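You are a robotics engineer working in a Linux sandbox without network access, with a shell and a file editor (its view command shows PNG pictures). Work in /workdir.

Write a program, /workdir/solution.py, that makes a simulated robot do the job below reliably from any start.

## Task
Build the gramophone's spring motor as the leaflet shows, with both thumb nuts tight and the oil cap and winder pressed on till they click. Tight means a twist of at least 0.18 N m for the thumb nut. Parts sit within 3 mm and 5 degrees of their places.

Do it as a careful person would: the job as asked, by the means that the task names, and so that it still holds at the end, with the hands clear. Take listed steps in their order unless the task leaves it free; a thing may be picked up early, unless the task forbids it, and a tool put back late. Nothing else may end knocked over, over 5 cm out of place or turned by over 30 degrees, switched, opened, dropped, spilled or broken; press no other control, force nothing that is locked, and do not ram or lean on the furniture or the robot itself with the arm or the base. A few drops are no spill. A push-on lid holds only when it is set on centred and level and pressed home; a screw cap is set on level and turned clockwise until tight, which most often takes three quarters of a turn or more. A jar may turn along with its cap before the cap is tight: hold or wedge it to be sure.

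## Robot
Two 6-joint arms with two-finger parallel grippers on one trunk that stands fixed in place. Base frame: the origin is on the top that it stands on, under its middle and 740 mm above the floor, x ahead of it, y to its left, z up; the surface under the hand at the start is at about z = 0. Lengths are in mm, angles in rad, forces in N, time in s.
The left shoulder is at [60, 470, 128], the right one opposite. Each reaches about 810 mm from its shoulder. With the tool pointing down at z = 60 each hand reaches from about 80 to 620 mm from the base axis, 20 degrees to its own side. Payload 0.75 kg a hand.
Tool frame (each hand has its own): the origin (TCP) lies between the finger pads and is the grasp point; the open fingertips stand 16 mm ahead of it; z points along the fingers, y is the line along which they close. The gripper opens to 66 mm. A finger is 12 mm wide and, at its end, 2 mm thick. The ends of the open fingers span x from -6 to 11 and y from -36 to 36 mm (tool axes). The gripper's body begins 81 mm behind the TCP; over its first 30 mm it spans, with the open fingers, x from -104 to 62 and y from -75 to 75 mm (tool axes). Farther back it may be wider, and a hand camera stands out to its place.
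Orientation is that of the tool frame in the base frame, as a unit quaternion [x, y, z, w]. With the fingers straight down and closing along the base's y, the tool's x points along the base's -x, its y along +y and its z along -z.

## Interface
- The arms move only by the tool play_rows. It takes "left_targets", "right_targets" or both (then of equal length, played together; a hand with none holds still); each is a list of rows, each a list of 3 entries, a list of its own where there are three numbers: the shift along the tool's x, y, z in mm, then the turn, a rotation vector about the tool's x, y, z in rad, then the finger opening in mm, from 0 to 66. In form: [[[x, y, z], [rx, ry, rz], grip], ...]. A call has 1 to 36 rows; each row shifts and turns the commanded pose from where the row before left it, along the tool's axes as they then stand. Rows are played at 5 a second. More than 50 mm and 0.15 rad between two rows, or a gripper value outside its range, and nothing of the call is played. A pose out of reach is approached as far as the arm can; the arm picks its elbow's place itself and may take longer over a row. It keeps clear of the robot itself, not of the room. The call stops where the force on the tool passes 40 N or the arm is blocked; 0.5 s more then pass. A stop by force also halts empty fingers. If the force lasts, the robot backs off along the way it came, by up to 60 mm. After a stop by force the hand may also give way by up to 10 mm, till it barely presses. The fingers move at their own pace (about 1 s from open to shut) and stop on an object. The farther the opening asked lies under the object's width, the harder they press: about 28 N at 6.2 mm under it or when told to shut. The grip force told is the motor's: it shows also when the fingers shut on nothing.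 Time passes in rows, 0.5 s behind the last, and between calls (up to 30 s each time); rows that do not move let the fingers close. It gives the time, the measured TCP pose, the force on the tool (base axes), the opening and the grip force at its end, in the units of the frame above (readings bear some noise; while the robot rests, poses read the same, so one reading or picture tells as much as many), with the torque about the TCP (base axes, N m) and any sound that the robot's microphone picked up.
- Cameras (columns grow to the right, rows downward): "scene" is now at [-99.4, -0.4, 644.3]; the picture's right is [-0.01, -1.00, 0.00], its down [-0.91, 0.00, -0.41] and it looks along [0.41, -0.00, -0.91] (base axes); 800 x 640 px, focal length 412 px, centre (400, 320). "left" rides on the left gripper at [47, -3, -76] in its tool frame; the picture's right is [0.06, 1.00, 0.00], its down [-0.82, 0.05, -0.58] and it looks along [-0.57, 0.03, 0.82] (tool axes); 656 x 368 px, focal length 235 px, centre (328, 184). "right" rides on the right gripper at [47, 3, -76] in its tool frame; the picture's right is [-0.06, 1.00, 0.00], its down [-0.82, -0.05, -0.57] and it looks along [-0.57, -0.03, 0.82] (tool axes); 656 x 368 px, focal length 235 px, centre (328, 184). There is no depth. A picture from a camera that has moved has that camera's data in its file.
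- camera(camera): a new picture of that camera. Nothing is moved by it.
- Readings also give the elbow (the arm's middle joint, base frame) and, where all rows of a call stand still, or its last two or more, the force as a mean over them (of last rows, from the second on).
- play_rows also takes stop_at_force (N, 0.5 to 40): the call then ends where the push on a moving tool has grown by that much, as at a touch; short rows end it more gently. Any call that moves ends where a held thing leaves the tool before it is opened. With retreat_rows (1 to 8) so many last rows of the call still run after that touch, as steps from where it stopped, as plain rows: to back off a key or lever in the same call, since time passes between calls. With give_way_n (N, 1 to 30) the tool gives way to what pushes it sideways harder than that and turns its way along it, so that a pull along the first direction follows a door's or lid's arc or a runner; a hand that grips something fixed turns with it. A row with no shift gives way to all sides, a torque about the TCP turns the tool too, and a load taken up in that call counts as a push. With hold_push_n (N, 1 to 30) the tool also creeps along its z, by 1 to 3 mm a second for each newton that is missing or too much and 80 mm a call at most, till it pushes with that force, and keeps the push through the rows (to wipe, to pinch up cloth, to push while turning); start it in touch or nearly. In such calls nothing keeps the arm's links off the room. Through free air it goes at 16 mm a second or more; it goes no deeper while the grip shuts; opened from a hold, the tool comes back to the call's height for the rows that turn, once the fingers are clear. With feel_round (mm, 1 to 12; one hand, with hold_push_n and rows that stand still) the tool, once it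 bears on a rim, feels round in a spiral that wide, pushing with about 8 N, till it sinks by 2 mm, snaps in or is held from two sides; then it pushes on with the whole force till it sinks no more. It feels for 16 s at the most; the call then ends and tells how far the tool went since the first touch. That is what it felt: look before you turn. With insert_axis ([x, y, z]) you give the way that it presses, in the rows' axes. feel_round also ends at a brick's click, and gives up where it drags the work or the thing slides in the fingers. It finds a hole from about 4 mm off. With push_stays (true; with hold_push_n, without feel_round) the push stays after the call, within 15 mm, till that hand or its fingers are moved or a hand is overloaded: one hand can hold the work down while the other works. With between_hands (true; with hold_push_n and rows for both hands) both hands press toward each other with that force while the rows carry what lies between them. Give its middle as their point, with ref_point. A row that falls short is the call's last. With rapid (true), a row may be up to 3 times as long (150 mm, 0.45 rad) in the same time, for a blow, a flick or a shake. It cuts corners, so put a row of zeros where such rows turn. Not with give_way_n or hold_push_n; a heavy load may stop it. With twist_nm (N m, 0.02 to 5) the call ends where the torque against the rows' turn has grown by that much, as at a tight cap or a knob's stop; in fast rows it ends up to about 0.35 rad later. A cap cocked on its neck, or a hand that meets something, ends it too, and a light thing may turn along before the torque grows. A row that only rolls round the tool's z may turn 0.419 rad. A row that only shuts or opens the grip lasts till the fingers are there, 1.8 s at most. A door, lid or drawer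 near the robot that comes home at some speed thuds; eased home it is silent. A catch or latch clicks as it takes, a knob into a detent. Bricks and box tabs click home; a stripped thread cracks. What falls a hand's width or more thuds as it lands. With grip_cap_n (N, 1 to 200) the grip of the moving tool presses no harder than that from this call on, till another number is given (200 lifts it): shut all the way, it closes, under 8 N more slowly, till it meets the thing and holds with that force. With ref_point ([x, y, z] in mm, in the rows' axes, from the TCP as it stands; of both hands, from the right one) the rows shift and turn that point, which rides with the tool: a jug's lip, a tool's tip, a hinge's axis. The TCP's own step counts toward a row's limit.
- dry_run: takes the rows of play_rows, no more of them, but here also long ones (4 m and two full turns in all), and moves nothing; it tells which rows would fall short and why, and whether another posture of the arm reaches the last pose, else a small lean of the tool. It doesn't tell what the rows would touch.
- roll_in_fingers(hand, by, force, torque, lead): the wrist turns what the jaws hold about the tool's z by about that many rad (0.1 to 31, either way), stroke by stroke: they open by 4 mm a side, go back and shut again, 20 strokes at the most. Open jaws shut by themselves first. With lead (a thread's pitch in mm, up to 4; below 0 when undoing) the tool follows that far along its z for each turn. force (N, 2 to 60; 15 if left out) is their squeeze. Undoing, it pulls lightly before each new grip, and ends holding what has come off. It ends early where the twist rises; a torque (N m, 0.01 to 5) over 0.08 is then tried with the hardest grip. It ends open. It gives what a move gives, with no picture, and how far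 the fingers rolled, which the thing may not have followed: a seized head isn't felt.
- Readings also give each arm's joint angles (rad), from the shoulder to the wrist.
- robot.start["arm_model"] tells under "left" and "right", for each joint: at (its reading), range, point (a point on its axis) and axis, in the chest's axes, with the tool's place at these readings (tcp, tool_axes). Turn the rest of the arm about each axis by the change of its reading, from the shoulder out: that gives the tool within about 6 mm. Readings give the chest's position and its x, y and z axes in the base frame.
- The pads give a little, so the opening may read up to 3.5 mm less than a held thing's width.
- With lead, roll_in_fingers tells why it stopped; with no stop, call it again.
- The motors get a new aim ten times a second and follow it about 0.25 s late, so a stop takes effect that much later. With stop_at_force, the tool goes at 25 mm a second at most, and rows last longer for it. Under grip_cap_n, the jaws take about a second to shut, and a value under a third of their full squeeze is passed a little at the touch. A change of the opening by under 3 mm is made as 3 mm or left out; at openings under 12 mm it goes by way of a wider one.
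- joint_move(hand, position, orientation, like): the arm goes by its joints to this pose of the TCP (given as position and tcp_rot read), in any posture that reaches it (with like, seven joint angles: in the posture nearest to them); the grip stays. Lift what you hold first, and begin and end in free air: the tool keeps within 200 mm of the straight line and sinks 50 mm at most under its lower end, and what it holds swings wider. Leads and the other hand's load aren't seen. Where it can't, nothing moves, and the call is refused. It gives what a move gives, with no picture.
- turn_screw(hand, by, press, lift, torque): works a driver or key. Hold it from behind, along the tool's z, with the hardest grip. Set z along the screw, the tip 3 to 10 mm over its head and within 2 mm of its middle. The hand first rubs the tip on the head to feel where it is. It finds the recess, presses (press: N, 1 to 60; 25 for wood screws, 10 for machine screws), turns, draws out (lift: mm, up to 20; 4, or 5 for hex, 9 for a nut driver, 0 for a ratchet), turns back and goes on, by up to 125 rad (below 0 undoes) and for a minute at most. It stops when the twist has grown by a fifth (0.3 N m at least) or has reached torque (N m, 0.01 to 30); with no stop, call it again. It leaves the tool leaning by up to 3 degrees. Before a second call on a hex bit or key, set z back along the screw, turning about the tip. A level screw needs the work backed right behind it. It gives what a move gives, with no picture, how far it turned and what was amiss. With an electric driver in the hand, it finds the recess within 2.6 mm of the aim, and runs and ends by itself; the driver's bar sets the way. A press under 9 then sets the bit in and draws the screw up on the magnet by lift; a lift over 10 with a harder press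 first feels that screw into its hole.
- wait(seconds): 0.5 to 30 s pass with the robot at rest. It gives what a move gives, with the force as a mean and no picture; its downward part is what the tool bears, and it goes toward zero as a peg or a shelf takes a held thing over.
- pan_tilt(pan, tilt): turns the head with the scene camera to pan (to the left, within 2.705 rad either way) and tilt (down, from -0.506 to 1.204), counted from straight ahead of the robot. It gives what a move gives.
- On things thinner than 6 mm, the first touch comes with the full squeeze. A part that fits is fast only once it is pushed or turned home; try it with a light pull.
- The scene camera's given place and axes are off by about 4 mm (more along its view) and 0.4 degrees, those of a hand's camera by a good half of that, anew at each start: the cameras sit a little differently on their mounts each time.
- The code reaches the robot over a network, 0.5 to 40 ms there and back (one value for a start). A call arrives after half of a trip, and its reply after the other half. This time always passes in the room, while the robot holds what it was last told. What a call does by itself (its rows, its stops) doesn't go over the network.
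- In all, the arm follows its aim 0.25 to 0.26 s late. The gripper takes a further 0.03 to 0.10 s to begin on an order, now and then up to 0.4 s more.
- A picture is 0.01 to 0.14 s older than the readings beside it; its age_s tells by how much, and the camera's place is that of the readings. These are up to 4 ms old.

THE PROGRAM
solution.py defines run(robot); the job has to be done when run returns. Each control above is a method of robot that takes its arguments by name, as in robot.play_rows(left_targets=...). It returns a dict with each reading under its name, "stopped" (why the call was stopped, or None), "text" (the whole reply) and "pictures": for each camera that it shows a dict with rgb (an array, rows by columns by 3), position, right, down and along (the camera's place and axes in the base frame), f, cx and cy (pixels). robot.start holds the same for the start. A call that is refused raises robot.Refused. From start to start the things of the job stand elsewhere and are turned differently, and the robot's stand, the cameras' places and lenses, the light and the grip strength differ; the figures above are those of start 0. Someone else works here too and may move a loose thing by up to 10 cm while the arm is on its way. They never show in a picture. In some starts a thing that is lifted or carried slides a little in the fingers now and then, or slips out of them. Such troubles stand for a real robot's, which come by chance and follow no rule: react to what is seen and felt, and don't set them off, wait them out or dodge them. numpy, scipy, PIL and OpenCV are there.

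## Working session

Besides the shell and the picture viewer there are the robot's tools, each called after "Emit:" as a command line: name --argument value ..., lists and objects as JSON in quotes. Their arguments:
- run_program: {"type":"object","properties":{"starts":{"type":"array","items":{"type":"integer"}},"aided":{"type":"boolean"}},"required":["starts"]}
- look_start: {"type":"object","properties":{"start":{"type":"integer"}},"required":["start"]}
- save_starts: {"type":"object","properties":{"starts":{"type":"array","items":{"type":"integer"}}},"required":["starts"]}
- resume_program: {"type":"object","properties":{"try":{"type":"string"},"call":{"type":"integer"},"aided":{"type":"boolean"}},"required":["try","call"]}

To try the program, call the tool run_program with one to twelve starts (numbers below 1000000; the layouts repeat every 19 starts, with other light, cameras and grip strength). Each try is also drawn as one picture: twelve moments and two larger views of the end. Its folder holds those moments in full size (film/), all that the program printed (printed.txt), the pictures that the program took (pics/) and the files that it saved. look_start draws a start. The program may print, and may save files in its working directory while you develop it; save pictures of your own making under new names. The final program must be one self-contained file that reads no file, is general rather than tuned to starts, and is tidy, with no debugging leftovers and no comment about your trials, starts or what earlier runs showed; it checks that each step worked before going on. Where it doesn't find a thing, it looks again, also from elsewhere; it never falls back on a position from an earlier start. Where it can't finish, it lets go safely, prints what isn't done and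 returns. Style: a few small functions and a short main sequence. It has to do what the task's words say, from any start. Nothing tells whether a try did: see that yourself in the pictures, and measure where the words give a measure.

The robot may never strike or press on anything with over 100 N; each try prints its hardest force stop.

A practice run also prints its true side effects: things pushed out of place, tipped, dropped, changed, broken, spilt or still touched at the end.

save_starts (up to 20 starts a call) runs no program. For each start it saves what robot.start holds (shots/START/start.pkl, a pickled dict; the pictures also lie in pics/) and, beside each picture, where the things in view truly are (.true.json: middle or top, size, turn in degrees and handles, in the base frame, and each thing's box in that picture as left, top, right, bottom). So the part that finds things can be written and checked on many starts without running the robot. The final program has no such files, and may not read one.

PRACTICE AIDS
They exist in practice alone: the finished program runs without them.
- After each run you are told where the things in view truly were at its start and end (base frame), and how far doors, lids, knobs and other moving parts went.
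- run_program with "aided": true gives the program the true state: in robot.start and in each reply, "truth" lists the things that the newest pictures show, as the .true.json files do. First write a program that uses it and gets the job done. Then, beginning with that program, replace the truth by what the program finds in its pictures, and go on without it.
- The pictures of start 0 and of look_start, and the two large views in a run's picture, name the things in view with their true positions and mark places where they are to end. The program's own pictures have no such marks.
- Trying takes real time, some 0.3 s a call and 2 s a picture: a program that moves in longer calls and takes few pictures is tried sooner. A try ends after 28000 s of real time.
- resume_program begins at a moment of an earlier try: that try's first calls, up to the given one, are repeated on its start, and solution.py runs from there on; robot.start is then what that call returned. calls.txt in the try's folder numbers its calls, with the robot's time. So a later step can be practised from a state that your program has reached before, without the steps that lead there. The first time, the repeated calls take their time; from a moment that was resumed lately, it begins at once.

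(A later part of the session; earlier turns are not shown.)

```bash
cd /workdir; cat core.py; cat solution.py
```

```text
from collections import namedtuple

import cv2
import numpy as np
from scipy.optimize import linear_sum_assignment
from scipy.spatial.transform import Rotation

inv = np.linalg.inv
norm = np.linalg.norm
X, Y, Z = np.eye(3)
LOG, PICS = [], []  #dev
def note(*a):  #dev
    LOG.append(' '.join(str(np.round(x, 2 if np.ndim(x) == 0 else 1)) if isinstance(x, (float, np.floating, np.ndarray)) else str(x) for x in a))  #dev


class Setback(Exception):
    """A step didn't go as planned."""


# ---------------------------------------------------------------- geometry

def pose(position=(0, 0, 0), turn=(0, 0, 0)):
    """A 4x4 pose from a position and a rotation vector."""
    T = np.eye(4)
    T[:3, :3] = cv2.Rodrigues(np.array(turn, float))[0]
    T[:3, 3] = position
    return T


def turn_of(T):
    return Rotation.from_matrix(T[:3, :3]).as_rotvec()


def twist(x):
    return pose(x[:3], x[3:])


def twist_of(T):
    return np.r_[T[:3, 3], turn_of(T)]


def gap(a, b):
    """Shift and turn, in world axes, that lead from pose a to pose b."""
    return np.r_[b[:3, 3] - a[:3, 3], turn_of(b @ inv(a))]


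def moved(T, shift=(0, 0, 0), turn=(0, 0, 0)):
    """T shifted, and turned about its own origin, in world axes."""
    out = pose(turn=turn) @ T
    out[:3, 3] = T[:3, 3] + shift
    return out


def between(a, b, step, turn_step=0.13):
    """Evenly spaced poses on the straight way from a to b, b included."""
    d = gap(a, b)
    n = int(np.ceil(max(norm(d[:3]) / step, norm(d[3:]) / turn_step, 1)))
    return [moved(a, d[:3] * i / n, d[3:] * i / n) for i in range(1, n + 1)]


def apply(T, points):
    return np.asarray(points) @ T[:3, :3].T + T[:3, 3]


def unit(v):
    return v / (norm(v, axis=-1, keepdims=True) + 1e-12)


def heading(v):
    return np.arctan2(v[1], v[0])


def wrap(angle):
    return (angle + np.pi) % (2 * np.pi) - np.pi


def minimise(misses, x, rounds=4):
    """Gauss-Newton steps that give little weight to stray misses."""
    for _ in range(rounds):
        r = misses(x)
        J = np.transpose([(misses(x + 1e-3 * e) - r) / 1e-3 for e in np.eye(len(x))])
        weight = 1 / np.sqrt(1 + (r / max(2, 2 * np.median(abs(r)))) ** 2)
        x = x - np.linalg.lstsq(J * weight[:, None], r * weight, rcond=None)[0]
    return x


def yaw_of(tool):
    """The heading along which a hand's camera looks."""
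    return heading(tool[:3, 1]) - np.pi / 2


def at_height(T, z):
    return moved(T, Z * (z - T[2, 3]))


def hand_down(position, yaw):
    """Tool pose with the fingers down and the camera looking along yaw."""
    return pose(position, Z * yaw) @ pose(turn=Y * np.pi)


# ---------------------------------------------------------------- outlines
# An outline is an array with a row for each edge point: position, tangent and polarity
# (+1 or -1: which side is the brighter; 0: either).

def line(a, b, polarity, spacing=2.0, span=(0.06, 0.94)):
    a, b = np.array(a, float), np.array(b, float)
    t = np.linspace(*span, max(3, int(norm(b - a) / spacing)))[:, None]
    return np.c_[a + (b - a) * t, np.tile([*unit(b - a), polarity], (len(t), 1))]


def circle(centre, radius, polarity):
    a = np.linspace(0, 2 * np.pi, int(np.clip(radius * 4, 20, 64)), endpoint=False)
    c, s = np.cos(a), np.sin(a)
    return np.c_[centre + radius * np.c_[c, s, 0 * a], -s, c, 0 * a, polarity + 0 * a]


def corners(x0, x1, y0, y1, z):
    return np.array([[x0, y0, z], [x1, y0, z], [x1, y1, z], [x0, y1, z]], float)


def sides(polygon):
    return zip(polygon, np.roll(polygon, -1, 0))


PLATE_TOP = 18.0
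LABEL = corners(-51.2, -32.8, -50.4, 50.4, PLATE_TOP + 0.4)
FINGER = np.array([[18.95, 24.96, -36.55], [8.93, 0.25, 15.75], [-0.98, -0.07, 14.92], [-31.33, 8.44, -67.47]])


def bed_outline(eye, rounding=3.0):
    """The dark plate's silhouette, with its rounded edges, and the bright label on it."""
    edges = [line(a, b, -1) for a, b in sides(LABEL)]
    for a, b in sides(corners(rounding - 55, 55 - rounding, rounding - 115, 115 - rounding, PLATE_TOP - rounding)):
        outward = unit((a + b) * [1, 1, 0])
        wall = Z * (10 - 2 * rounding) * ((eye - a) @ outward > rounding)
        tangent = unit(np.cross(b - a, eye - a + wall))
        shift = rounding * tangent * np.sign(tangent @ outward) - wall
        edges.append(line(a + shift, b + shift, 1, 3.0, (0.03, 0.97)))
    return np.vstack(edges)


def finger_points(opening):
    return [(FINGER + Y * opening / 2) * [1, side, 1] for side in (1, -1)]


def finger_outline(opening):
    spans = (0.3, 0.93), (0.25, 0.8), (0.05, 0.85)
    return np.vstack([line(f[i], f[i + 1], side, 2.0, spans[i])
                      for side, f in zip((1, -1), finger_points(opening)) for i in range(3)])


# ---------------------------------------------------------------- pictures

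class View:
    """A picture, the pose of its camera, and which of its pixels are free to be used."""

    def __init__(self, picture, camera):
        self.rgb, self.f, self.camera = picture["rgb"], picture["f"], camera
        self.centre = np.array([picture["cx"], picture["cy"]]) - 0.5
        self.smooth = cv2.GaussianBlur(self.rgb.astype(np.float32), (0, 0), 0.7)
        self.free = np.zeros(self.rgb.shape[:2], np.uint8)
        self.free[1:-1, 1:-1] = 1
        self.maps = None

    def pixels(self, points):
        p = apply(inv(self.camera), points)
        return p[..., :2] / np.maximum(p[..., 2:], 5) * self.f + self.centre

    def hide(self, polygon, margin=2):
        polygon = np.int32(np.clip(polygon, -3000, 3000).round())
        cv2.fillPoly(self.free, [polygon], 0)
        cv2.polylines(self.free, [polygon], True, 0, 2 * margin)

    def sample(self, image, at):
        at = at.astype(np.float32)
        return cv2.remap(image, at[..., 0], at[..., 1], cv2.INTER_LINEAR)

    def traced(self, T, outline):
        """Pixels and pixel normals of an outline at pose T."""
        at = self.pixels(apply(T, outline[:, :3]))
        along = unit(self.pixels(apply(T, outline[:, :3] + 0.1 * outline[:, 3:6])) - at)
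        return at, along[:, ::-1] * [-1, 1]

    def contrast(self, at, normals, polarity):
        """Strength of the edge across each normal; nan where the picture isn't free."""
        step = self.sample(self.smooth, at + normals) - self.sample(self.smooth, at - normals)
        strength = np.where(polarity == 0, norm(step, axis=-1) / 1.5, polarity * step[..., :2].mean(-1))
        free = self.sample(self.free.astype(np.float32), at) > 0.99
        return np.where(free, strength, np.nan)

    def edges(self, T, outline, reach):
        """The best edge within reach of each outline point: pixels, normals and weights."""
        at, normals = self.traced(T, outline)
        s = np.arange(-reach - 2, reach + 2.1, 0.5)
        strength = self.contrast(at[:, None] + normals[:, None] * s[:, None], normals[:, None], outline[:, 6:])
        padded = np.nan_to_num(strength)
        peak = (padded >= np.roll(padded, 1, 1)) & (padded >= np.roll(padded, -1, 1))
        rating = peak * np.sqrt(np.maximum(padded, 0)) * np.exp(-0.5 * (s / reach) ** 2)
        best = rating[:, 4:-4].argmax(1) + 4
        rows = np.arange(len(at))
        near = strength[rows[:, None], best[:, None] + np.arange(-2, 3)]
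        usable = np.isfinite(near).all(1) & (rating[rows, best] > 0)
        near = np.nan_to_num(near)
        hump = np.maximum(near - 0.6 * near[:, 2:3], 0)
        offset = s[best] + hump @ np.arange(-1, 1.1, 0.5) / (hump.sum(1) + 1e-9)
        weight = usable * np.clip((near[:, 2] - 4) / 16, 0, 1)
        return at + normals * offset[:, None], normals, weight, np.isfinite(strength[:, len(s) // 2])


def slide(view, T, outline, reach):
    """T, shifted across the line of sight to where the outline best meets the picture's edges."""
    points = outline(apply(inv(T), view.camera[:3, 3]))
    at, normals = view.traced(T, points)
    s = np.linspace(-reach, reach, 2 * int(reach / 1.5) + 1)
    shifts = np.stack(np.meshgrid(s, s), -1).reshape(-1, 2)
    strength = view.contrast(at[:, None] + shifts, normals[:, None], points[:, 6:])
    best = shifts[np.clip(np.nan_to_num(strength, nan=8), 0, 30).sum(0).argmax()]
    depth = np.median(apply(inv(view.camera) @ T, points[:, :3])[:, 2])
    return moved(T, view.camera[:3, :2] @ best * depth / view.f)


def fit(view, prior, outline, spread, reaches=(6, 4, 3, 2, 2), start=None):
    """Fits an outline to the picture. Gives its pose, the information gained and the share of it found."""
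    stiffness = np.diag(1 / np.array(spread, float) ** 2)
    T = prior if start is None else start
    for reach in reaches:
        points = outline(apply(inv(T), view.camera[:3, 3]))
        targets, normals, weight, visible = view.edges(T, points, reach)
        for softness in (0.6, 0.4, 0.25, 0.25):
            local = inv(view.camera) @ T
            p = apply(local, points[:, :3])
            p[:, 2] = np.maximum(p[:, 2], 5)
            miss = ((p[:, :2] / p[:, 2:] * view.f + view.centre - targets) * normals).sum(1)
            g = np.c_[normals, -(normals * p[:, :2]).sum(1) / p[:, 2]] * view.f / p[:, 2:] @ local[:3, :3]
            J = np.c_[g, np.cross(points[:, :3], g)]
            w = weight / (1 + (miss / (reach * softness * 1.5)) ** 2) ** 2 / (0.5 * reach) ** 2
            information = J.T @ (J * w[:, None])
            pull = J.T @ (w * miss) + stiffness @ twist_of(inv(prior) @ T)
            T = T @ twist(-np.linalg.solve(information + stiffness, pull))
    found = (weight * (abs(miss) < 1)).sum() / max(visible.sum(), 0.2 * len(points))
    return T, information, found


# ---------------------------------------------------------------- the arms

JOINTS = [0, 1, 3, 4, 5, 6]


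def reading_pose(reply, side):
    return pose(reply[side + "_position"], Rotation.from_quat(reply[side + "_tcp_rot"]).as_rotvec())


def camera_pose(picture):
    T = pose(picture["position"])
    T[:3, :3] = Rotation.from_matrix(np.c_[picture["right"], picture["down"], picture["along"]]).as_matrix()
    return T


class Arm:
    """One arm with its hand camera. Poses are true ones: the joints' zero errors are taken out."""

    def __init__(self, robot, side):
        self.robot, self.side = robot, side
        model, chest = robot.start["arm_model"][side], np.array(robot.start["chest position"])
        self.home = np.array(model["at"])[JOINTS]
        self.points = np.array(model["point"])[JOINTS] + chest
        self.axes = unit(np.array(model["axis"])[JOINTS])
        self.limits = np.array(model["range"])[JOINTS]
        self.tool = pose(model["tcp"] + chest, Rotation.from_matrix(np.transpose(model["tool_axes"])).as_rotvec())
        self.shoulder = self.points[1]
        self.sign = np.sign(self.shoulder[1])
        self.mount = inv(reading_pose(robot.start, side)) @ camera_pose(robot.start["pictures"][side])
        self.zero = np.zeros(6)
        self.held, self.hold, self.width, self.rest = None, None, None, None
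        self.sounds = ""
        self.read(robot.start)
        self.aim, self.grip = self.q + self.friction(self.q)[0], 66.0

    def chain(self, q):
        """Tool pose and Jacobian at true joint angles q."""
        T, axes, points = np.eye(4), [], []
        for axis, point, angle in zip(self.axes, self.points, q - self.home):
            axes.append(T[:3, :3] @ axis)
            points.append(apply(T, point))
            turn = pose(turn=axis * angle)
            turn[:3, 3] = point - turn[:3, :3] @ point
            T = T @ turn
        T = T @ self.tool
        return T, np.vstack([np.cross(axes, T[:3, 3] - points).T, np.transpose(axes)])

    def solve(self, goal, q=None):
        """True joint angles for a pose, near q or else in the plainest posture; None if it is out of reach."""
        if q is None:
            outward = unit((apply(goal, -200 * Z) - self.shoulder) * [1, 1, 0])
            pitch = np.arctan2(goal[:3, 2] @ outward, -goal[2, 2])
            swing, roll = self.sign * np.array([-heading(outward), wrap(yaw_of(goal) - heading(outward))])
            q = np.array([swing, 0.1, 1.6, 0, 1.44 - pitch, roll])
        for _ in range(25):
            T, J = self.chain(q)
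            miss = gap(T, goal)
            if norm(miss * [1, 1, 1, 200, 200, 200]) < 0.01:
                inside = (q > self.limits[:, 0] + 0.05) & (q < self.limits[:, 1] - 0.05)
                return q if inside.all() else None
            change = np.linalg.lstsq(J, miss, rcond=None)[0]
            q = q + change / max(1, abs(change).max() / 0.3)
        return None

    def friction(self, q):
        """Middle and half width of the band within which a joint's aim can lie without moving it."""
        load = norm((self.chain(q)[0][:3, 3] - self.shoulder)[:2]) / 490
        return np.array([[0, -19.5 * load, -4.5, 0, 0, 0], [3, 15.5 * load, 5, 4, 4, 4]]) / 1000

    def read(self, reply):
        q = np.array(reply[self.side + "_joint angles"])[JOINTS]
        T, J = self.chain(q)
        miss = reply[self.side + "_position"] - T[:3, 3]
        self.q = q + J[:3].T @ np.linalg.solve(J[:3] @ J[:3].T + 200 ** 2 * np.eye(3), miss)
        self.opening = reply[self.side + "_opening"]
        self.sounds += str(reply.get("heard") or "")
        self.force = np.array(reply[self.side + "_contact_force"])  #dev
        self.reply = reply  #dev
        if reply.get("heard"): note('HEARD', reply["heard"])  #dev

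    @property
    def pose(self):
        return self.chain(self.q + self.zero)[0]

    def aim_for(self, q, change):
        """The aim that brings the joints to true angles q when they get there by the given change."""
        middle, half = self.friction(q)
        return q - self.zero + middle + half * np.clip(change / 0.002, -1, 1)

    def sync(self, aim=None):
        """Gives the motors an absolute aim, by default the present pose, so that rows start from a known one."""
        self.aim = self.aim_for(self.q + self.zero, 0) if aim is None else aim
        T = self.chain(self.aim)[0]
        try:
            self.read(self.robot.joint_move(
                hand=self.side, position=T[:3, 3].tolist(), like=np.insert(self.aim, 2, 0).tolist(),
                orientation=Rotation.from_matrix(T[:3, :3]).as_quat().tolist()))
        except self.robot.Refused as refusal:
            note('sync refused', refusal)  #dev
            self.aim = self.q

    def rows(self, aims, step, turn_step):
        poses = [self.chain(self.aim)[0]]
        for aim in aims:
            poses += between(poses[-1], self.chain(aim)[0], step, turn_step)
        steps = [inv(a) @ b for a, b in zip(poses, poses[1:])]
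        return [[s[:3, 3].tolist(), turn_of(s).tolist(), self.grip] for s in steps]

    def call(self, rows, **options):
        """Plays rows. Gives why they were stopped, if they were."""
        reply = self.robot.play_rows(**{self.side + "_targets": rows}, **options)
        self.read(reply)
        return reply["stopped"]

    def play(self, aims, **options):
        """Plays joint aims, as the motors count them."""
        rows = self.rows(aims, 48, 0.145)
        for i in range(0, len(rows), 36):
            stopped = self.call(rows[i:i + 36], **options)
            if stopped:
                self.sync()
                raise Setback(stopped)
        self.aim = aims[-1]

    def push(self, force, seconds, **options):
        """Lets the tool creep along its fingers until it presses with a force."""
        self.call([[[0, 0, 0], [0, 0, 0], self.grip]] * int(5 * seconds), hold_push_n=force, **options)
        note('   push', force, self.pose[:3, 3], self.force, str(self.reply['stopped'])[30:90])  #dev

    def allows(self, path):
        """Whether the arm can follow a path of true joint angles without meeting the robot itself."""
        picks = np.unique(np.linspace(0, len(path) - 1, 30).round().astype(int))
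        rows = self.rows([path[i] - self.zero for i in picks], 999, 9)
        return "short" not in self.robot.dry_run(**{self.side + "_targets": rows})["text"]

    def straight(self, q, goals, step=30):
        """The joints' path from q along straight lines through the goals; None if it leaves the reach."""
        path = [q]
        for goal in goals:
            for waypoint in between(self.chain(path[-1])[0], goal, step):
                path.append(self.solve(waypoint, path[-1]))
                if path[-1] is None:
                    return None
        return path

    def sweep(self, a, b):
        """The path on which all joints turn evenly from a to b."""
        speed = np.max([abs(self.chain(q)[1] @ (b - a)) / [30, 30, 30, 0.1, 0.1, 0.1] for q in (a, b)])
        return list(np.linspace(a, b, int(speed) + 2))

    def follow(self, path):
        self.play([self.aim_for(b, b - a) for a, b in zip(path, path[1:])])

    def move(self, goal, step=30):
        path = self.straight(self.q + self.zero, [goal], step)
        if path is None:
            raise Setback("a pose is out of the arm's reach")
        self.follow(path)

    def settle(self, goal, point=(0, 0, 0), lateral=0.6, vertical=1.5, tries=12):
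        """Brings a point of the tool to where the goal has it; small sideways misses are left to the light joints."""
        goal, extra = goal @ pose(point), np.zeros(6)
        for n in range(tries):
            T, J = self.chain(self.q + self.zero)
            J[:3] += np.cross(J[3:].T, T[:3, :3] @ point).T
            miss = gap(T @ pose(point), goal)
            coarse = abs(miss[2]) > vertical or norm(miss[3:]) > 0.02
            if not coarse and norm(miss[:2]) < lateral:
                break
            joints = [0, 1, 2, 3, 4, 5] if coarse else [0, 3, 4]
            weights = np.array([1, 1, coarse, 60, 60, 60])
            wanted = np.zeros(6)
            wanted[joints] = np.linalg.lstsq(J[:, joints] * weights[:, None], miss * weights, rcond=None)[0]
            wanted *= abs(wanted) * (norm(J[:3], axis=0) + 50) > (0.7 if coarse else 0.3)
            extra, before = np.where(extra * wanted > 0, extra, 0), self.q
            self.play([self.aim_for(self.q + self.zero + wanted, wanted * 99) + extra])
            extra += (abs(self.q - before) < 0.4 * abs(wanted)) * np.sign(wanted) * 0.0015
        if n == tries - 1: note('settle gave up', miss[:3])  #dev

    def sink(self, depth):
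        """Lowers the tool by the shoulder alone, so that the other joints stay as they have settled."""
        lever = -self.chain(self.q + self.zero)[1][2, 1]
        aim = self.aim.copy()
        aim[1] = self.q[1] + self.friction(self.q)[:, 1].sum()
        self.play([aim + np.eye(6)[1] * d / lever for d in np.linspace(0, depth, int(depth / 4) + 2)[1:]])

    def set_grip(self, opening, force=200):
        self.grip = float(np.clip(opening, 0, 66))
        self.play([self.aim], grip_cap_n=force)

    def look(self):
        """The hand camera's picture, without the fingers."""
        reply, tool = self.robot.camera(camera=self.side), self.pose
        view = View(reply["pictures"][self.side], tool @ self.mount)
        for a, b, c, d in (view.pixels(apply(tool, f)) for f in finger_points(self.opening)):
            knuckle = a + (b - a) * 0.25
            edge = knuckle + (knuckle - view.centre) * [9, 0]
            view.hide(np.array([d, c, b, knuckle, edge, [edge[0], d[1] + 99]]))
        PICS.append(dict(tag=str(LOG[-1:])[:60], side=self.side, rgb=view.rgb, camera=view.camera, tool=self.pose, q=self.q, opening=self.opening, truth=reply.get('truth'), free=view.free.copy(), hold=self.hold, held=self.held))  #dev
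        LOG.append(f'   #{len(PICS) - 1}')  #dev
        return view

    def find_fingers(self):
        """Corrects the camera's place on the hand by the fingers that it sees."""
        view = View(self.robot.camera(camera=self.side)["pictures"][self.side], self.mount)
        T, _, found = fit(view, np.eye(4), lambda eye: finger_outline(self.opening),
                          [3, 3, 3, 0.003, 0.003, 0.003], (14, 10, 6, 4, 2, 2))
        if found > 0.5:
            self.mount = inv(T) @ self.mount
        note('fingers', found, T[:3, 3])  #dev
import sys,os,pickle,time,traceback; sys.path.insert(0,'/workdir')
from job import *
np.set_printoptions(precision=1, suppress=True, linewidth=200)
class Proxy:
    def __init__(s,r,n=0): s.r,s.n,s.start,s.Refused=r,n,r.start,r.Refused
    def __getattr__(s,k):
        def f(**a):
            s.n+=1;return getattr(s.r,k)(**a)
        return f
def attach(b,r):
    b.robot=r
    for a in b.arms: a.robot=r
def run(robot):
    r=Proxy(robot)
    if robot.start['t']>1:
        path=open('/workdir/resume.txt').read().strip();b=pickle.load(open('/workdir/'+path,'rb'));r.n=int(path.split('_')[-1][:-4]);attach(b,r)
    else: b=Bench(r)
    try:
        if b.bed is None: prepare(b)
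        for step in STEPS[len(b.mounted):]:
            attach(b,None)
            for a in b.arms: a.reply=None
            pickle.dump(b,open(f'state{len(b.mounted)}_{r.n}.pkl','wb'));attach(b,r)
            note('=====',step.name,step.post,r.n);carry_out(b,step)
        for a in b.arms: b.park(a)
    except Exception: print(traceback.format_exc()[-250:]);note(traceback.format_exc())
    finally:
        pickle.dump(dict(pics=PICS),open('log.pkl','wb'));open('log.txt','w').write('\n'.join(LOG))
```

```bash
cd /workdir; sed -n 1,420p job.py
```

```text
from room import *
from calib import *

# ---------------------------------------------------------------- planning moves

Step = namedtuple("Step", "name post seat")
STEPS = [Step("fibre wheel", 3, 18), Step("spring barrel", 1, 18), Step("ratchet", 1, 43), Step("brass wheel", 2, 18),
         Step("governor", 4, 18), Step("pillar", 0, 18), Step("pillar", 5, 18), Step("motor bridge", 3, 60),
         Step("rubber cushion", 0, 69), Step("rubber cushion", 5, 69), Step("thumb nut", 0, 78), Step("thumb nut", 5, 78),
         Step("winder", 1, 69), Step("turntable hub", 3, 69), Step("oil cap", 4, 69)]

# Where a standing part is taken from above, and a lying one from its side: height on the part, and width there.
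TOP_GRIPS = {"fibre wheel": (30, 17), "spring barrel": (19, 54), "ratchet": (7, 21), "brass wheel": (28, 44),
             "governor": (35, 17), "pillar": (32, 18), "motor bridge": (5, 28), "rubber cushion": (6, 20),
             "thumb nut": (6.5, 26), "turntable hub": (6, 30), "oil cap": (10, 16), "winder": (26, 4)}
SIDE_GRIPS = {"winder": (8, 18), "governor": (7, 13.4), "brass wheel": (10, 12), "pillar": (9, 18)}
PAD = np.array([3.5, 0, 12])
PRESS_POINTS = {"winder": 33.5, "oil cap": 17}
NUT_TORQUE, PITCH = 0.26, 1.0
BED_VIEWS = [(0, 60, 190, 0, 0), (-30, 50, 170, -0.7, 0), (0, 75, 150, -1.57, 0), (30, 60, 150, -2.4, 0),
             (0, 20, 135, -1.57, 0), (-20, 200, 100, -1.3, 0), (0, 170, 120, -1.57, 0.5)]
SEARCH_SPOTS = [(x, side * y) for y in (70, 270) for x in (300, 110) for side in (1, -1)]
TRAVEL_HEIGHT = 160
REACH = 555


def grip_of(name, T):
    return (TOP_GRIPS if upright(T) else SIDE_GRIPS)[name]


def opening_for(name, T):
    return min(66, grip_of(name, T)[1] + 22)


def panel(x0, x1, half_y, z0, z1):
    xz = np.linspace([x0, z0], [x1, z1], int(abs(x1 - x0) / 12) + 2)
    return [[x, y, z] for x, z in xz for y in np.linspace(-half_y, half_y, int(half_y / 6) + 2)]


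# The gripper's rail, the housing on one side of it, the camera on the other, and the wrist.
HAND_BODY = np.vstack([panel(-42, 34, 75, -77, -77), panel(-42, 34, 75, -115, -115), panel(-80, -42, 27, -77, -77),
                       panel(-106, -80, 27, -95, -77), panel(-106, -42, 27, -140, -140), panel(34, 62, 14, -66, -66),
                       ring(40, -150), ring(50, -240)])


def hand_points(opening):
    """Points on the outside of the gripper, in the tool frame."""
    fingers = [[x, side * (opening / 2 + y), 16 - back] for back in range(0, 90, 6) for side in (1, -1)
               for x in np.linspace(-1 - 0.37 * back, min(9 + 0.2 * back, 22), 3) for y in (0, min(2.5 + 0.45 * back, 28))]
    return np.vstack([fingers, HAND_BODY])


def skin(name):
    """Points all over the outside of a part."""
    points = CLOUDS[name]
    return np.vstack([points * [s, 1, 1] for s in np.linspace(0, 1, 12 if name == "motor bridge" else 2)])


def clearance(maps, points):
    """By how many of the growing margins the points stay clear of everything."""
    at = cells(points)
    return sum(bool((points[:, 2] > heights[at]).all()) for heights in maps)


def within_reach(arm, tool):
    return norm((apply(tool, -200 * Z) - arm.shoulder)[:2]) < REACH


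def grasps(name, T):
    """Tool poses that take a part at pose T, each with how far it is from the plainest grasp."""
    point = apply(T, Z * grip_of(name, T)[0])
    if upright(T):
        yaws = heading(T[:3, 0]) + np.arange(0, 6.2, np.pi if name in ("winder", "motor bridge") else np.pi / 12)
        options = [(yaw, lean, 2 * abs(lean) + 2 * bool(lean)) for yaw in yaws for lean in (0, 0.25, -0.25, 0.5, -0.5)]
    else:
        options = [(heading(way * T[:3, 2]) + skew, way * (np.arcsin(T[2, 2]) + lean), 4 * abs(skew) + abs(lean - 0.2) - way)
                   for way in (1, -1) for skew in (0, -0.15, 0.15, -0.3, 0.3) for lean in (0, 0.15, 0.3, 0.5)]
    pad = PAD * [0.4, 1, 1] if name == "thumb nut" else PAD
    for yaw, lean, cost in options:
        yield hand_down(point, yaw) @ pose(turn=-Y * lean) @ pose(-pad), cost


class Bench:
    """The robot's two arms and what is known of the table before them."""

    def __init__(self, robot):
        self.robot = robot
        self.arms = [Arm(robot, side) for side in ("left", "right")]
        self.fixed = np.zeros(GRID.shape[:2], np.float32)
        self.levels, self.bed, self.scene_camera, self.feet = self.fixed, None, None, robot_feet(self.arms)
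        self.mounted, self.loose, self.unknown, self.close_ups = [], [], [], []

    def other(self, arm):
        return self.arms[arm is self.arms[0]]

    def obstacles(self, without=None, points=np.zeros((0, 3))):
        """Maps of the height of everything on the table, grown by ever wider margins."""
        things = self.mounted + [thing for thing in self.loose + self.unknown if thing is not without]
        solids = [apply(thing.pose, piece) for thing in things for _, piece in SHAPES[thing.name]]
        heights = height_map(solids + ([] if self.bed is None else bed_solids(self.bed)))
        np.maximum.at(heights, cells(points), points[:, 2])
        heights = np.max([heights, self.fixed, np.where(self.levels == BOARD_TOP, REST_TOP, self.levels)], 0)
        return [cv2.dilate(heights - 5 * (heights == 0), disc(radius)) for radius in (1, 2, 3, 5)]

    def route(self, arm, goals, maps):
        """A path through free air to the first goal and straight on through the others; None if there is none."""
        last = arm.solve(goals[-1])
        tail = None if last is None else arm.straight(last, goals[-2::-1] if len(goals) > 1 else [])
        if tail is None:
            return None
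        start, points = arm.q + arm.zero, hand_points(arm.opening)
        if arm.held:
            points = np.vstack([points, apply(arm.hold, skin(arm.held))])
        halfway = (start + tail[-1]) / 2
        hubs = [arm.solve(hand_down([230, arm.sign * y, z], 0)) for y, z in ((200, 190), (230, 250), (330, 230))]
        detours = [[halfway - [0, lift, 0, 0, 0, 0]] for lift in (0, 0.08)] + [[np.r_[q[:5], halfway[5]]] for q in hubs]
        for detour in detours:
            stations = [start, *detour, tail[-1]]
            path = [start] + [q for a, b in zip(stations, stations[1:]) for q in arm.sweep(a, b)[1:]]
            clear = all(clearance(maps[-1:], apply(arm.chain(q)[0], points) - 8 * Z) for q in path[2:-2])
            if clear and arm.allows(path + tail[-2::-1]):
                return path
        return None

    def approach(self, arm, tool):
        """The pose at travelling height from which the tool comes down to a pose."""
        high = at_height(tool, max(tool[2, 3], TRAVEL_HEIGHT))
        outward = (apply(high, -200 * Z) - arm.shoulder) * [1, 1, 0]
        return moved(high, -unit(outward) * max(0, norm(outward) - 540))

    def go(self, arm, *goals, maps=None):
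        """Travels to the first goal if the arm can also go on from there through the others."""
        high = self.approach(arm, goals[0])
        path = self.route(arm, [high, *goals], maps or self.obstacles())
        if path is None:
            return False
        arm.follow(path)
        arm.sync(arm.aim)
        arm.move(goals[0])
        return True

    def rise(self, arm, back=0):
        clear = moved(arm.pose, -arm.pose[:3, 2] * back) if not arm.held else moved(arm.pose, Z * back)
        arm.move(clear, step=15)
        arm.move(self.approach(arm, clear))

    def park(self, arm):
        goal = hand_down([270, arm.sign * 440, 190], 0)
        if norm(gap(arm.pose, goal)[:3]) > 25 and not self.go(arm, goal):
            raise Setback("no way to the arm's resting place")

    def overview(self):
        """The scene camera's picture with both arms out of the way."""
        for arm in self.arms:
            self.park(arm)
        reply = self.robot.camera(camera="scene")
        self.truth = reply.get("truth")  #dev
        picture = reply["pictures"]["scene"]
        view = View(picture, camera_pose(picture) if self.scene_camera is None else self.scene_camera)
        view.maps = evidence(view)
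        self.fixed = fixtures(self.feet, find_leaflet(view)[1])
        return view

    def missing(self):
        """The small parts that are still to be mounted."""
        return [step.name for step in STEPS[len(self.mounted):] if step.name in SMALL_PARTS]

    def solids(self):
        """The large things and the mounted parts, which aren't to be mistaken for loose ones."""
        rests = [apply(thing.pose, block("wood", 108, 25, -thing.pose[2, 3], 9)[1])
                 for thing in self.loose if thing.name == "motor bridge"]
        return self.feet + bed_solids(self.bed) + rests + [apply(thing.pose, CLOUDS[thing.name]) for thing in self.mounted]

    def fit_bed(self, view, spread, start=None):
        """The bed's pose by its edges, and the share of them found."""
        free = view.free.copy()
        for thing in self.mounted:
            view.hide(silhouette(view, apply(thing.pose, CLOUDS[thing.name]))[:, 0])
        bed, _, found = fit(view, self.bed if start is None else start, bed_outline, spread)
        view.free = free
        return bed, found

    def follow_bed(self, view):
        """Keeps up with the bed if it has been shifted."""
        level = [10, 10, 0.01, 1e-4, 1e-4, 0.1]
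        bed, found = self.fit_bed(view, level)
        if found < 0.6:
            bed, found = self.fit_bed(view, level, find_bed(view)[1])
        if found > 0.6 and norm(twist_of(inv(bed) @ self.bed) * [1, 1, 0, 0, 0, 100]) > 3:
            note('BED MOVED', gap(self.bed, bed), found)  #dev
            self.mounted = [thing._replace(pose=bed @ inv(self.bed) @ thing.pose) for thing in self.mounted]
            self.bed = bed

    def spot_parts(self, view):
        return sightings(view, self.fixed, self.levels, self.solids(), sorted(set(self.missing())))

    def survey(self):
        """Takes stock of the loose parts. What a hand's camera has seen of a spot counts before the scene camera's view."""
        view = self.overview()
        self.follow_bed(view)
        self.levels = ledges(view, self.fixed, self.bed)
        mounted = [thing.name for thing in self.mounted]
        self.loose = [] if "motor bridge" in mounted else find_bridge(view, self.fixed, self.levels)
        found = self.spot_parts(view)
        parts, self.unknown = share_out(self.close_ups + found, self.missing())
        self.loose += parts
        if self.truth:  #dev
            off = self.feet[0].mean(0) * [1, 1, 0]  #dev
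            err = lambda t: min([norm((middle(i.name, i.pose) - t['centre'] - off)[:2]) for i in self.loose + self.mounted if i.name == t['name']] + [999])  #dev
            note('survey', len(found), [(t['name'], t['centre'], t['tilt'], int(err(t))) for t in self.truth if t['name'] in TOP_GRIPS and err(t) > 15], [(t.name, t.pose[:2, 3].round()) for t in self.unknown])  #dev

    def forget(self, thing):
        self.loose = [other for other in self.loose if other is not thing]
        self.close_ups = [ranked for ranked in self.close_ups if distance(ranked[0], thing) > 16]

    def rule_out(self, thing):
        """Notes that there is no part where one seemed to be."""
        self.forget(thing)
        self.close_ups.insert(0, [Thing(name, thing.pose, 0) for name in SMALL_PARTS])

    def seat(self, step, yaw, z):
        """The pose of a step's part on its post, with its underside at height z."""
        return self.bed @ pose([0, 0 if step.name == "motor bridge" else POSTS[step.post, 1], z], Z * yaw)

    def arms_for(self, step):
        return [arm for arm in self.arms if within_reach(arm, hand_down(self.seat(step, 0, 0)[:3, 3], 0))]


# ---------------------------------------------------------------- taking and setting down

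def room_for(thing, tool, maps):
    points = hand_points(opening_for(thing.name, thing.pose))
    return clearance(maps, np.vstack([apply(tool, points - Z * back) for back in (0, 35, 70)]))


def ranked_grasps(thing, arms, takers, maps, failed=()):
    """The grasps that clear everything, the best first: roomy, plain, in sight, and by an arm that suits the step."""
    ranked = []
    for tool, cost in grasps(thing.name, thing.pose):
        room = room_for(thing, tool, maps)
        for arm in arms if room else ():
            q = arm.solve(tool) if within_reach(arm, tool) else None
            if q is not None:
                sight_line = np.linspace(middle(thing.name, thing.pose), apply(tool, arm.mount[:3, 3]), 25)[3:]
                hidden = 3 - min(clearance(maps, sight_line), 3)
                wrong_arm = (arm in takers) != upright(thing.pose)
                tried = sum(norm(gap(tool, other)[3:]) < 0.6 for other in failed)
                faults = [4, 1.5, 0.5, 0][room - 1] + hidden + 2 * wrong_arm + 2 * tried + 0.3 * abs(q[5]) + abs(q[3])
                ranked.append((cost + faults, arm, tool))
    return [(arm, tool) for _, arm, tool in sorted(ranked, key=lambda option: option[0])]


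def reach_for(bench, thing, arms, takers, failed=(), others=np.zeros((0, 3))):
    """Brings the best placed hand to a little way off its grasp. Gives the arm and the grasp."""
    maps, everything = bench.obstacles(thing, others), bench.obstacles(None, others)
    for arm, tool in ranked_grasps(thing, arms, takers, maps, failed)[:60]:
        arm.grip = opening_for(thing.name, thing.pose)
        if bench.go(arm, tool @ pose(-Z * 70), tool, maps=everything):
            note('reach', thing.name, arm.side, thing.pose[:3, 3], 'yaw', np.degrees(yaw_of(tool)), 'lean', np.degrees(np.arccos(-tool[2, 2])), 'room', room_for(thing, tool, maps))  #dev
            return arm, tool
    raise Setback(f"neither hand can get at the {thing.name}")


def inspect(bench, arm, thing):
    """Makes sure by the hand's camera what a thing is and how it lies, and where its neighbours are."""
    view = arm.look()
    bench.forget(thing)
    for i, other in enumerate(bench.loose):
        if distance(other, thing) < 80:
            score, T = match(view, other.name, other.pose, 8)
            bench.loose[i] = other._replace(pose=T) if score > 0.45 else other
    if thing.name in SMALL_PARTS:
        pixel, names = view.pixels(middle(thing.name, thing.pose)), sorted(set(bench.missing()))
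        ranked = identify(view, pixel, 16, bench.levels, names, doubt=0.03)
        if ranked[0].score > 0.3:
            bench.close_ups.insert(0, ranked)
        else:
            bench.rule_out(thing)
    else:
        ways = [relocate(view, thing.name, turned(thing.name, thing.pose, a), 12) for a in (0, np.pi)]
        ranked = [Thing(thing.name, T, score) for score, T in sorted(ways, key=lambda way: -way[0])]
    seen = next(other for other in ranked if other.name == thing.name)
    note('inspect', thing.name, gap(thing.pose, seen.pose) * [1, 1, 1, 57, 57, 57], [f"{t.name[:7]}{'' if upright(t.pose) else '~'}{t.pose[2, 3]:.0f}:{t.score:.2f}" for t in ranked[:4]])  #dev
    if seen.score < max(0.3, 0.85 * ranked[0].score):
        raise Setback(f"the {thing.name} isn't where it was seen")
    bench.loose.append(seen)
    return seen


def sight(arm, thing, reach):
    """The thing's pose as the hand's camera sees it now."""
    view = arm.look()
    score, T = relocate(view, thing.name, thing.pose, reach)
    note('sight', score, gap(thing.pose, T)[[0, 1, 5]] * [1, 1, 57])  #dev
    if score < 0.25:
        raise Setback(f"the {thing.name} isn't where it was seen")
    return thing._replace(pose=T)


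def following(tool, old, new):
    """The tool's pose moved along with the thing that it is to take."""
    if old.name in ("winder", "motor bridge") or not upright(old.pose):
        return new.pose @ inv(old.pose) @ tool
    return moved(tool, gap(old.pose, new.pose)[:3])


def feel_table(arm):
    """How much higher than reckoned the table lies under the fingertips."""
    arm.push(3, 1.6)
    height = apply(arm.pose, np.vstack(finger_points(arm.opening)))[:, 2].min()
    note('table at', height)  #dev
    arm.sync()
    return height


def close_on(arm, thing, tool):
    """From a little way off: homes in on the thing, shuts the fingers and checks the width that they hold."""
    arm.move(tool @ pose(-Z * 32), step=15)
    seen = sight(arm, thing, 8)
    tool, thing = following(tool, thing, seen), seen
    arm.settle(tool @ pose(-Z * 32), PAD, lateral=2, vertical=5)
    low = apply(tool, PAD)[2] < 9
    arm.move(moved(tool, Z * 4 * low), step=10)
    if low:
        lift = Z * feel_table(arm)
        if abs(lift[2]) > 6:
            raise Setback(f"the fingers met something beside the {thing.name}")
        tool, thing = moved(tool, lift), thing._replace(pose=moved(thing.pose, lift))
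    for _ in range(4):
        arm.settle(tool, PAD, lateral=1.0, vertical=1.2)
        seen = sight(arm, thing, 6)
        tool, thing = following(tool, thing, seen), seen
        if norm(gap(arm.pose, tool)[:2]) < 2:
            break
    height, width = grip_of(thing.name, thing.pose)
    hold = inv(arm.pose) @ thing.pose
    arm.set_grip(0, 10 if thing.name == "rubber cushion" else 200)
    note('closed', arm.opening, arm.reply[arm.side + '_finger_force'], width, hold[:3, 3])  #dev
    if not width - 4.5 < arm.opening < width + 1.5:
        arm.set_grip(opening_for(thing.name, thing.pose))
        raise Setback(f"the fingers didn't get the {thing.name}")
    arm.held, arm.hold, arm.width = thing.name, squared(hold, height, thing), arm.opening
    arm.rest = resting(thing.name, np.zeros(3), 0 if upright(thing.pose) else np.degrees(np.arccos(thing.pose[2, 2])), 0)


def squared(hold, height, thing):
    """A part's pose in the hand once the fingers have centred it and set its axis square to them."""
    axis, point = unit(hold[:3, 2] * [1, 0, 1]), apply(hold, Z * height) * [1, 0, 1]
    across = np.cross(Y, axis) if upright(thing.pose) else Y
    across = across * np.sign(across @ hold[:3, 0] or 1)
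    T = pose(point - axis * height)
    T[:3, :3] = np.c_[across, np.cross(axis, across), axis]
    return T


def pick_up(bench, thing, takers, failed):
    """Takes a thing from the table, planning anew if it doesn't lie as it seemed to. Gives the arm that holds it."""
    for _ in range(4):
        arm, planned = reach_for(bench, thing, bench.arms, takers, failed)
        before, thing = thing, inspect(bench, arm, thing)
        tool = following(planned, before, thing)
        alike = thing.pose[:3, 2] @ before.pose[:3, 2] > 0.96 and norm(gap(tool, planned)[3:]) < 0.3
        if alike and room_for(thing, tool, bench.obstacles(thing)):
            bench.forget(thing)
            failed.append(tool)
            close_on(arm, thing, tool)
            failed.pop()
            bench.rise(arm, 40)
            check_hold(arm)
            return arm
        bench.rise(arm)
    raise Setback(f"the {thing.name} doesn't look the same from two sides")


def holds(arm):
    return bool(arm.held and abs(arm.opening - arm.width) < 2.5)


def check_hold(arm):
    if not holds(arm):
        raise Setback(f"the {arm.held} slipped out of the fingers")


def let_go(bench, arm):
    arm.held = None
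    arm.set_grip(arm.opening + 16)
    bench.rise(arm, 30)


def present(bench, giver):
    """Holds a part that was taken lying upright before the other hand."""
    place = np.array([230, -giver.sign * 110, 220])
    for skew in giver.sign * np.array([0.35, -0.35, 0, 0.7, -0.7]):
        tool = pose(place, Z * (heading(place - giver.shoulder) + skew - heading(giver.hold[2, :2]))) @ inv(giver.hold)
        if bench.go(giver, tool, tool @ pose(-Z * 60)):
            giver.settle(tool, lateral=5, vertical=5)
            return check_hold(giver)
    raise Setback("the hands can't meet")


def hand_over(bench, giver, takers):
    """Has the other hand take a part that was taken lying from above. Gives that hand's arm."""
    taker = bench.other(giver)
    bench.park(taker)
    present(bench, giver)
    fingers = np.vstack([hand_points(giver.opening) + shift for shift in (0, 2 * X, 3 * Z)])
    thing = Thing(giver.held, giver.pose @ giver.hold, 1)
    _, tool = reach_for(bench, thing, [taker], takers, others=apply(giver.pose, fingers))
    seen = sight(taker, thing, 15)
    close_on(taker, seen, following(tool, thing, seen))
    giver.held = None
    giver.set_grip(giver.opening + 20)
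    giver.move(giver.pose @ pose(-Z * 60), step=15)
    bench.park(giver)
    check_hold(taker)
    return taker


def resting_places(bench, arm, takers):
    """Poses in which the held part can be set down on the table for one of the takers, the best first."""
```

```bash
cd /workdir; sed -n 420,699p job.py
```

```text
    """Poses in which the held part can be set down on the table for one of the takers, the best first."""
    maps, hand = bench.obstacles(), hand_points(min(66, arm.opening + 16))
    free = cv2.distanceTransform(np.uint8(maps[0] < 0), cv2.DIST_L2, 5) * CELL
    spots = [spot for spot in GRID[::5, ::5].reshape(-1, 3) if 100 < spot[0] < 350 and abs(spot[1]) < 300
             and any(within_reach(taker, hand_down(spot, 0)) for taker in takers)]
    spots.sort(key=lambda spot: (norm(spot - bench.bed[:3, 3]) + abs(spot[1])) / 15 - min(free[cells(spot)], 45))
    for spot in spots:
        for turn in (0, 0.5, -0.5, 1, -1, 1.3, -1.3, 1.57, -1.57, 1.9, -1.9, 2.3, -2.3):
            T = pose(spot, Z * (heading(spot - arm.shoulder) + turn - yaw_of(arm.rest @ inv(arm.hold)))) @ arm.rest
            tool = T @ inv(arm.hold)
            if within_reach(arm, tool) and clearance(maps, apply(T, skin(arm.held))) > 3 and clearance(maps, apply(tool, hand)) > 2:
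                later = ranked_grasps(Thing(arm.held, T, 1), takers, takers, maps)
                if later and (later[0][1][2, 2] < -0.99 or not upright(T)):
                    yield T


def set_aside(bench, arm, takers):
    """Sets the held part down on the table, where one of the takers can get it."""
    for T in resting_places(bench, arm, takers):
        thing, tool = Thing(arm.held, T, 1), T @ inv(arm.hold)
        if bench.go(arm, moved(tool, Z * 25), tool):
            note('set aside', arm.held, T[:3, 3])  #dev
            check_hold(arm)
            arm.settle(moved(tool, Z * 12), lateral=4, vertical=4)
            arm.move(moved(tool, -Z * 5), step=4)
            note('   down', (arm.pose @ arm.hold)[:3, 3], arm.force)  #dev
            arm.sync()
            bench.forget(thing)
            bench.loose.append(thing)
            return let_go(bench, arm)
    raise Setback(f"there is no room to set the {arm.held} down")


def empty_hands(bench):
    """Brings both hands up, with nothing left in them."""
    for arm in sorted(bench.arms, key=holds):
        arm.sync()
        if holds(arm):
            bench.rise(arm, 30)
            set_aside(bench, arm, bench.arms)
        else:
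            arm.held = None
            bench.rise(arm, 30 * (arm.pose[2, 3] < TRAVEL_HEIGHT - 10 or holds(bench.other(arm))))
        bench.park(arm)


# ---------------------------------------------------------------- mounting

def true_hold(arm):  #dev
    m = middle(arm.held, arm.pose @ arm.hold)  #dev
    ts = [t for t in PICS[-1]['truth'] or [] if t['name'] == arm.held]  #dev
    return min([(np.round(t['centre'] - m).tolist(), t['tilt']) for t in ts], key=lambda e: norm(e[0]), default=None)  #dev
def where(tag, arm, post):  #dev
    note(tag, gap(post, arm.pose @ arm.hold) * [1, 1, 1, 57, 57, 57], 'F', arm.force, arm.opening)  #dev
def over(arm, post, z):
    """The tool's pose that has the held part on the axis of a post, with its underside at height z."""
    return moved(post, Z * z) @ inv(arm.hold)


def height_of(arm):
    return (arm.pose @ arm.hold)[2, 3]


def line_up(bench, arm, step):
    """Carries the held part over its post. Gives the pose of the post's foot, as this hand's camera has it."""
    bridge, top = step.name == "motor bridge", POSTS[step.post, 2]
    posts = [bench.seat(step, yaw, 0) for yaw in ([np.pi / 2] if bridge else [np.pi / 2, -np.pi / 2])]
    posts.sort(key=lambda post: -arm.sign * over(arm, post, 0)[1, 0])
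    post = next((p for p in posts if bench.go(arm, over(arm, p, top + 14), over(arm, p, step.seat))), None)
    if post is None:
        raise Setback("there is no way to the post")
    check_hold(arm)
    view = arm.look()
    score, T = relocate(view, step.name, arm.pose @ arm.hold, 8)
    note('in hand', score, twist_of(inv(arm.pose) @ T @ inv(arm.hold)) * [1, 1, 1, 57, 57, 57], true_hold(arm))  #dev
    if bridge and score > 0.3:
        arm.hold = inv(arm.pose) @ T
    view.hide(silhouette(view, apply(T, CLOUDS[step.name]))[:, 0])
    bed, found = bench.fit_bed(view, [4, 4, 3, 0.01, 0.01, 0.02])
    shift = apply(bed, POSTS[step.post]) - apply(bench.bed, POSTS[step.post])
    note('bed', found, shift, np.degrees(gap(bench.bed, bed)[5]))  #dev
    if found < 0.5:
        raise Setback("the motor bed isn't where it was seen")
    return moved(post, shift * [1, 1, 0], Z * gap(bench.bed, bed)[5])


def feel_way(arm):
    arm.push(4, 0.4, feel_round=5)
    arm.sync()
    check_hold(arm)


def thread(arm, post, top):
    """Gets the post's tip into the held part's hole."""
    for _ in range(2):
        arm.move(over(arm, post, top + 4), step=5)
        arm.settle(over(arm, post, top + 4), arm.hold[:3, 3])
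        where('near', arm, post)  #dev
        arm.sink(height_of(arm) - top + 9)
        where('sunk', arm, post)  #dev
        if height_of(arm) > top - 5:
            feel_way(arm)
            where('felt', arm, post)  #dev
        if height_of(arm) < top - 4:
            return
    raise Setback(f"the {arm.held} doesn't go onto its post")


def lower(arm, post, seat):
    """Lowers the held part along its post in stages, feeling for the way where it is held up."""
    for _ in range(6):
        goal = max(height_of(arm) - 25, seat - 3)
        arm.move(over(arm, post, goal), step=8)
        where('lowered', arm, post)  #dev
        if height_of(arm) > goal + 7:
            arm.sync()
            feel_way(arm)
        elif goal < seat:
            break
    arm.sync()
    return True


def tighten(arm, post, seat):
    """Runs the held nut down its thread until it resists twice running. Tells whether it is tight."""
    z, resisted = height_of(arm), 0
    for _ in range(10):
        reply = arm.robot.roll_in_fingers(hand=arm.side, by=20, force=15, torque=NUT_TORQUE, lead=PITCH)
        arm.read(reply)
        note('rolled', height_of(arm), reply[arm.side + '_wrist_torque'], reply['fingers rolled'], reply['strokes'], reply['stopped'])  #dev
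        rolled = abs(reply["fingers rolled"])
        resisted = 1 + resisted * (rolled < 1.5) if "twist" in (reply["stopped"] or "") else 0
        z = max(seat, z - PITCH * rolled / (2 * np.pi))
        arm.grip = 42.0
        arm.sync()
        if resisted == 2:
            return True
        arm.follow(arm.sweep(arm.q + arm.zero, arm.solve(over(arm, post, z))))
        arm.settle(over(arm, post, z), arm.hold[:3, 3], lateral=1.0)
    return False


def press(arm, post, seat):
    """Presses the held part home, harder each time, and at last with the fingertips. Tells whether it snapped."""
    lower(arm, post, seat)
    for force in (14, 22, 30):
        if "snap" not in arm.sounds:
            arm.push(force, 2.4)
    arm.sync()
    if "snap" not in arm.sounds:
        tip = moved(post, Z * (seat + PRESS_POINTS[arm.held])) @ pose(turn=turn_of(inv(arm.hold))) @ pose([-4, 0, -16])
        arm.set_grip(arm.opening + 16)
        arm.move(moved(tip, Z * 12), step=10)
        arm.set_grip(0)
        arm.settle(moved(tip, Z * 5), PAD)
        for force in (5, 20, 32):
            if "snap" not in arm.sounds:
                arm.push(force, 2.4)
        arm.sync()
        arm.move(moved(tip, Z * 12), step=10)
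    return "snap" in arm.sounds


def mount(bench, arm, step):
    """Puts the held part on its post and checks that it is there. Tells whether it could also be made fast."""
    post, arm.sounds = line_up(bench, arm, step), ""
    thread(arm, post, POSTS[step.post, 2])
    finish = tighten if step.name == "thumb nut" else press if step.name in PRESS_POINTS else lower
    fast = finish(arm, post, step.seat)
    let_go(bench, arm)
    seat = moved(post, Z * step.seat)
    score, T = relocate(arm.look(), step.name, seat, 5)
    note('mounted', step.name, score, gap(seat, T)[:2], [(t['centre'], t['tilt']) for t in PICS[-1]['truth'] or [] if t['name'] == step.name and norm(t['centre'] - seat[:3, 3]) < 60])  #dev
    if score < 0.28:
        raise Setback(f"the {step.name} isn't on its post")
    bench.mounted.append(Thing(step.name, seat, 1))
    return fast


# ---------------------------------------------------------------- the job

def calibrate(bench):
    """Calibrates both arms and their cameras by looking at the bed from many sides."""
    calibration = Calibration(bench.arms, bench.bed)
    for arm in bench.arms:
        nearer = 0.6 * max(0, -arm.sign * bench.bed[1, 3])
        for x, y, z, yaw, pitch in BED_VIEWS:
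            place = bench.bed[:3, 3] + [x, arm.sign * (y + nearer), z]
            if bench.go(arm, hand_down(place, arm.sign * yaw) @ pose(turn=-Y * pitch)):
                calibration.add(arm)
                bench.rise(arm)
        bench.park(arm)
    calibration.polish()
    calibration.polish()
    note('calib', [calibration.count(a) for a in bench.arms], np.std(calibration.misses(calibration.x)), twist_of(calibration.bed) * [1, 1, 1, 57, 57, 57])  #dev
    if min(calibration.count(arm) for arm in bench.arms) < 4:
        raise Setback("the hands' cameras can't make out the motor bed")
    return calibration.bed


def prepare(bench):
    """Finds the bed, and calibrates both arms and all three cameras by it."""
    for arm in bench.arms:
        arm.sync()
        bench.park(arm)
        arm.find_fingers()
    view = bench.overview()
    bench.bed = find_bed(view)[1]
    seen, _ = bench.fit_bed(view, [5, 5, 2, 0.002, 0.002, 0.01])
    bench.bed = calibrate(bench)
    bench.scene_camera = bench.bed @ inv(seen) @ view.camera
    bench.feet = [foot + gap(seen, bench.bed)[:3] * [1, 1, 0] for foot in bench.feet]
    note('scene', gap(seen, bench.bed) * [1, 1, 1, 57, 57, 57])  #dev


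def peer_at(bench, spot):
    """Has the nearer hand's camera take stock of the parts around a spot on the table."""
    for arm in sorted(bench.arms, key=lambda arm: norm(spot - arm.shoulder)):
        for yaw in heading(spot - arm.shoulder) + np.array([0, 0.8, -0.8, 1.6, -1.6]):
            tool = hand_down(spot + Z * 170, yaw) @ pose(turn=Y * 0.25)
            if bench.go(arm, moved(tool, pose(turn=Z * yaw)[:3, 0] * -40)):
                view = arm.look()
                view.maps = evidence(view)
                found = [ranked for ranked in bench.spot_parts(view) if ranked[0].score > 0.5]
                note('peer', spot, [(r[0].name, r[0].pose[:3, 3].round(), round(r[0].score, 2)) for r in found], [t['centre'] for t in PICS[-1]['truth'] or [] if t['name'] == STEPS[len(bench.mounted)].name])  #dev
                bench.close_ups = found + bench.close_ups
                bench.park(arm)
                return [ranked[0].name for ranked in found]
    return []


def find(bench, step):
    """The loose part for a step. If the scene camera doesn't show it, the hands' cameras search the table."""
    for spots in [], SEARCH_SPOTS:
        any(step.name in peer_at(bench, np.array([x, y, 0.0])) for x, y in spots)
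        bench.survey()
        things = [thing for thing in bench.loose if thing.name == step.name]
        if things:
            return max(things, key=lambda t: t.pose[1, 3] * np.sign(POSTS[step.post, 1]) + 1000 * min(t.score, 0.4))
    bench.close_ups = []
    raise Setback(f"the {step.name} is nowhere to be seen")


def make_room(bench, thing):
    """For a thing that no hand can get at: checks that it is really there, and moves its nearest neighbour away."""
    neighbours = [other for other in bench.loose if other is not thing and other.name in SMALL_PARTS]
    if thing.score < 0.5 and thing.name in SMALL_PARTS:
        bench.rule_out(thing)
        peer_at(bench, middle(thing.name, thing.pose) * [1, 1, 0])
        return
    for other in sorted(neighbours, key=lambda other: distance(other, thing)):
        if distance(other, thing) < 70 and ranked_grasps(other, bench.arms, bench.arms, bench.obstacles(other)):
            return set_aside(bench, pick_up(bench, other, bench.arms, []), bench.arms)


def carry_out(bench, step):
    """Fetches a step's part and mounts it, starting over after each setback."""
    failed, trouble = [], "it kept having to be taken anew"
    for _ in range(10):
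        try:
            thing, takers = find(bench, step), bench.arms_for(step)
            if not ranked_grasps(thing, bench.arms, takers, bench.obstacles(thing)):
                note('NO ROOM', thing.name, thing.pose[:3, 3], thing.score)  #dev
                make_room(bench, thing)
                continue
            arm = pick_up(bench, thing, takers, failed)
            if not upright(arm.rest):
                arm = hand_over(bench, arm, takers)
            if arm not in takers or arm.hold[2, 2] > -0.99:
                set_aside(bench, arm, takers)
            elif mount(bench, arm, step):
                return
            else:
                trouble = "it couldn't be made fast"
                break
        except Setback as setback:
            note('SETBACK', setback); print('SETBACK', step.name, setback)  #dev
            trouble = setback
            empty_hands(bench)
    raise Setback(f"{step.name} on post {step.post + 1}: {trouble}")
```

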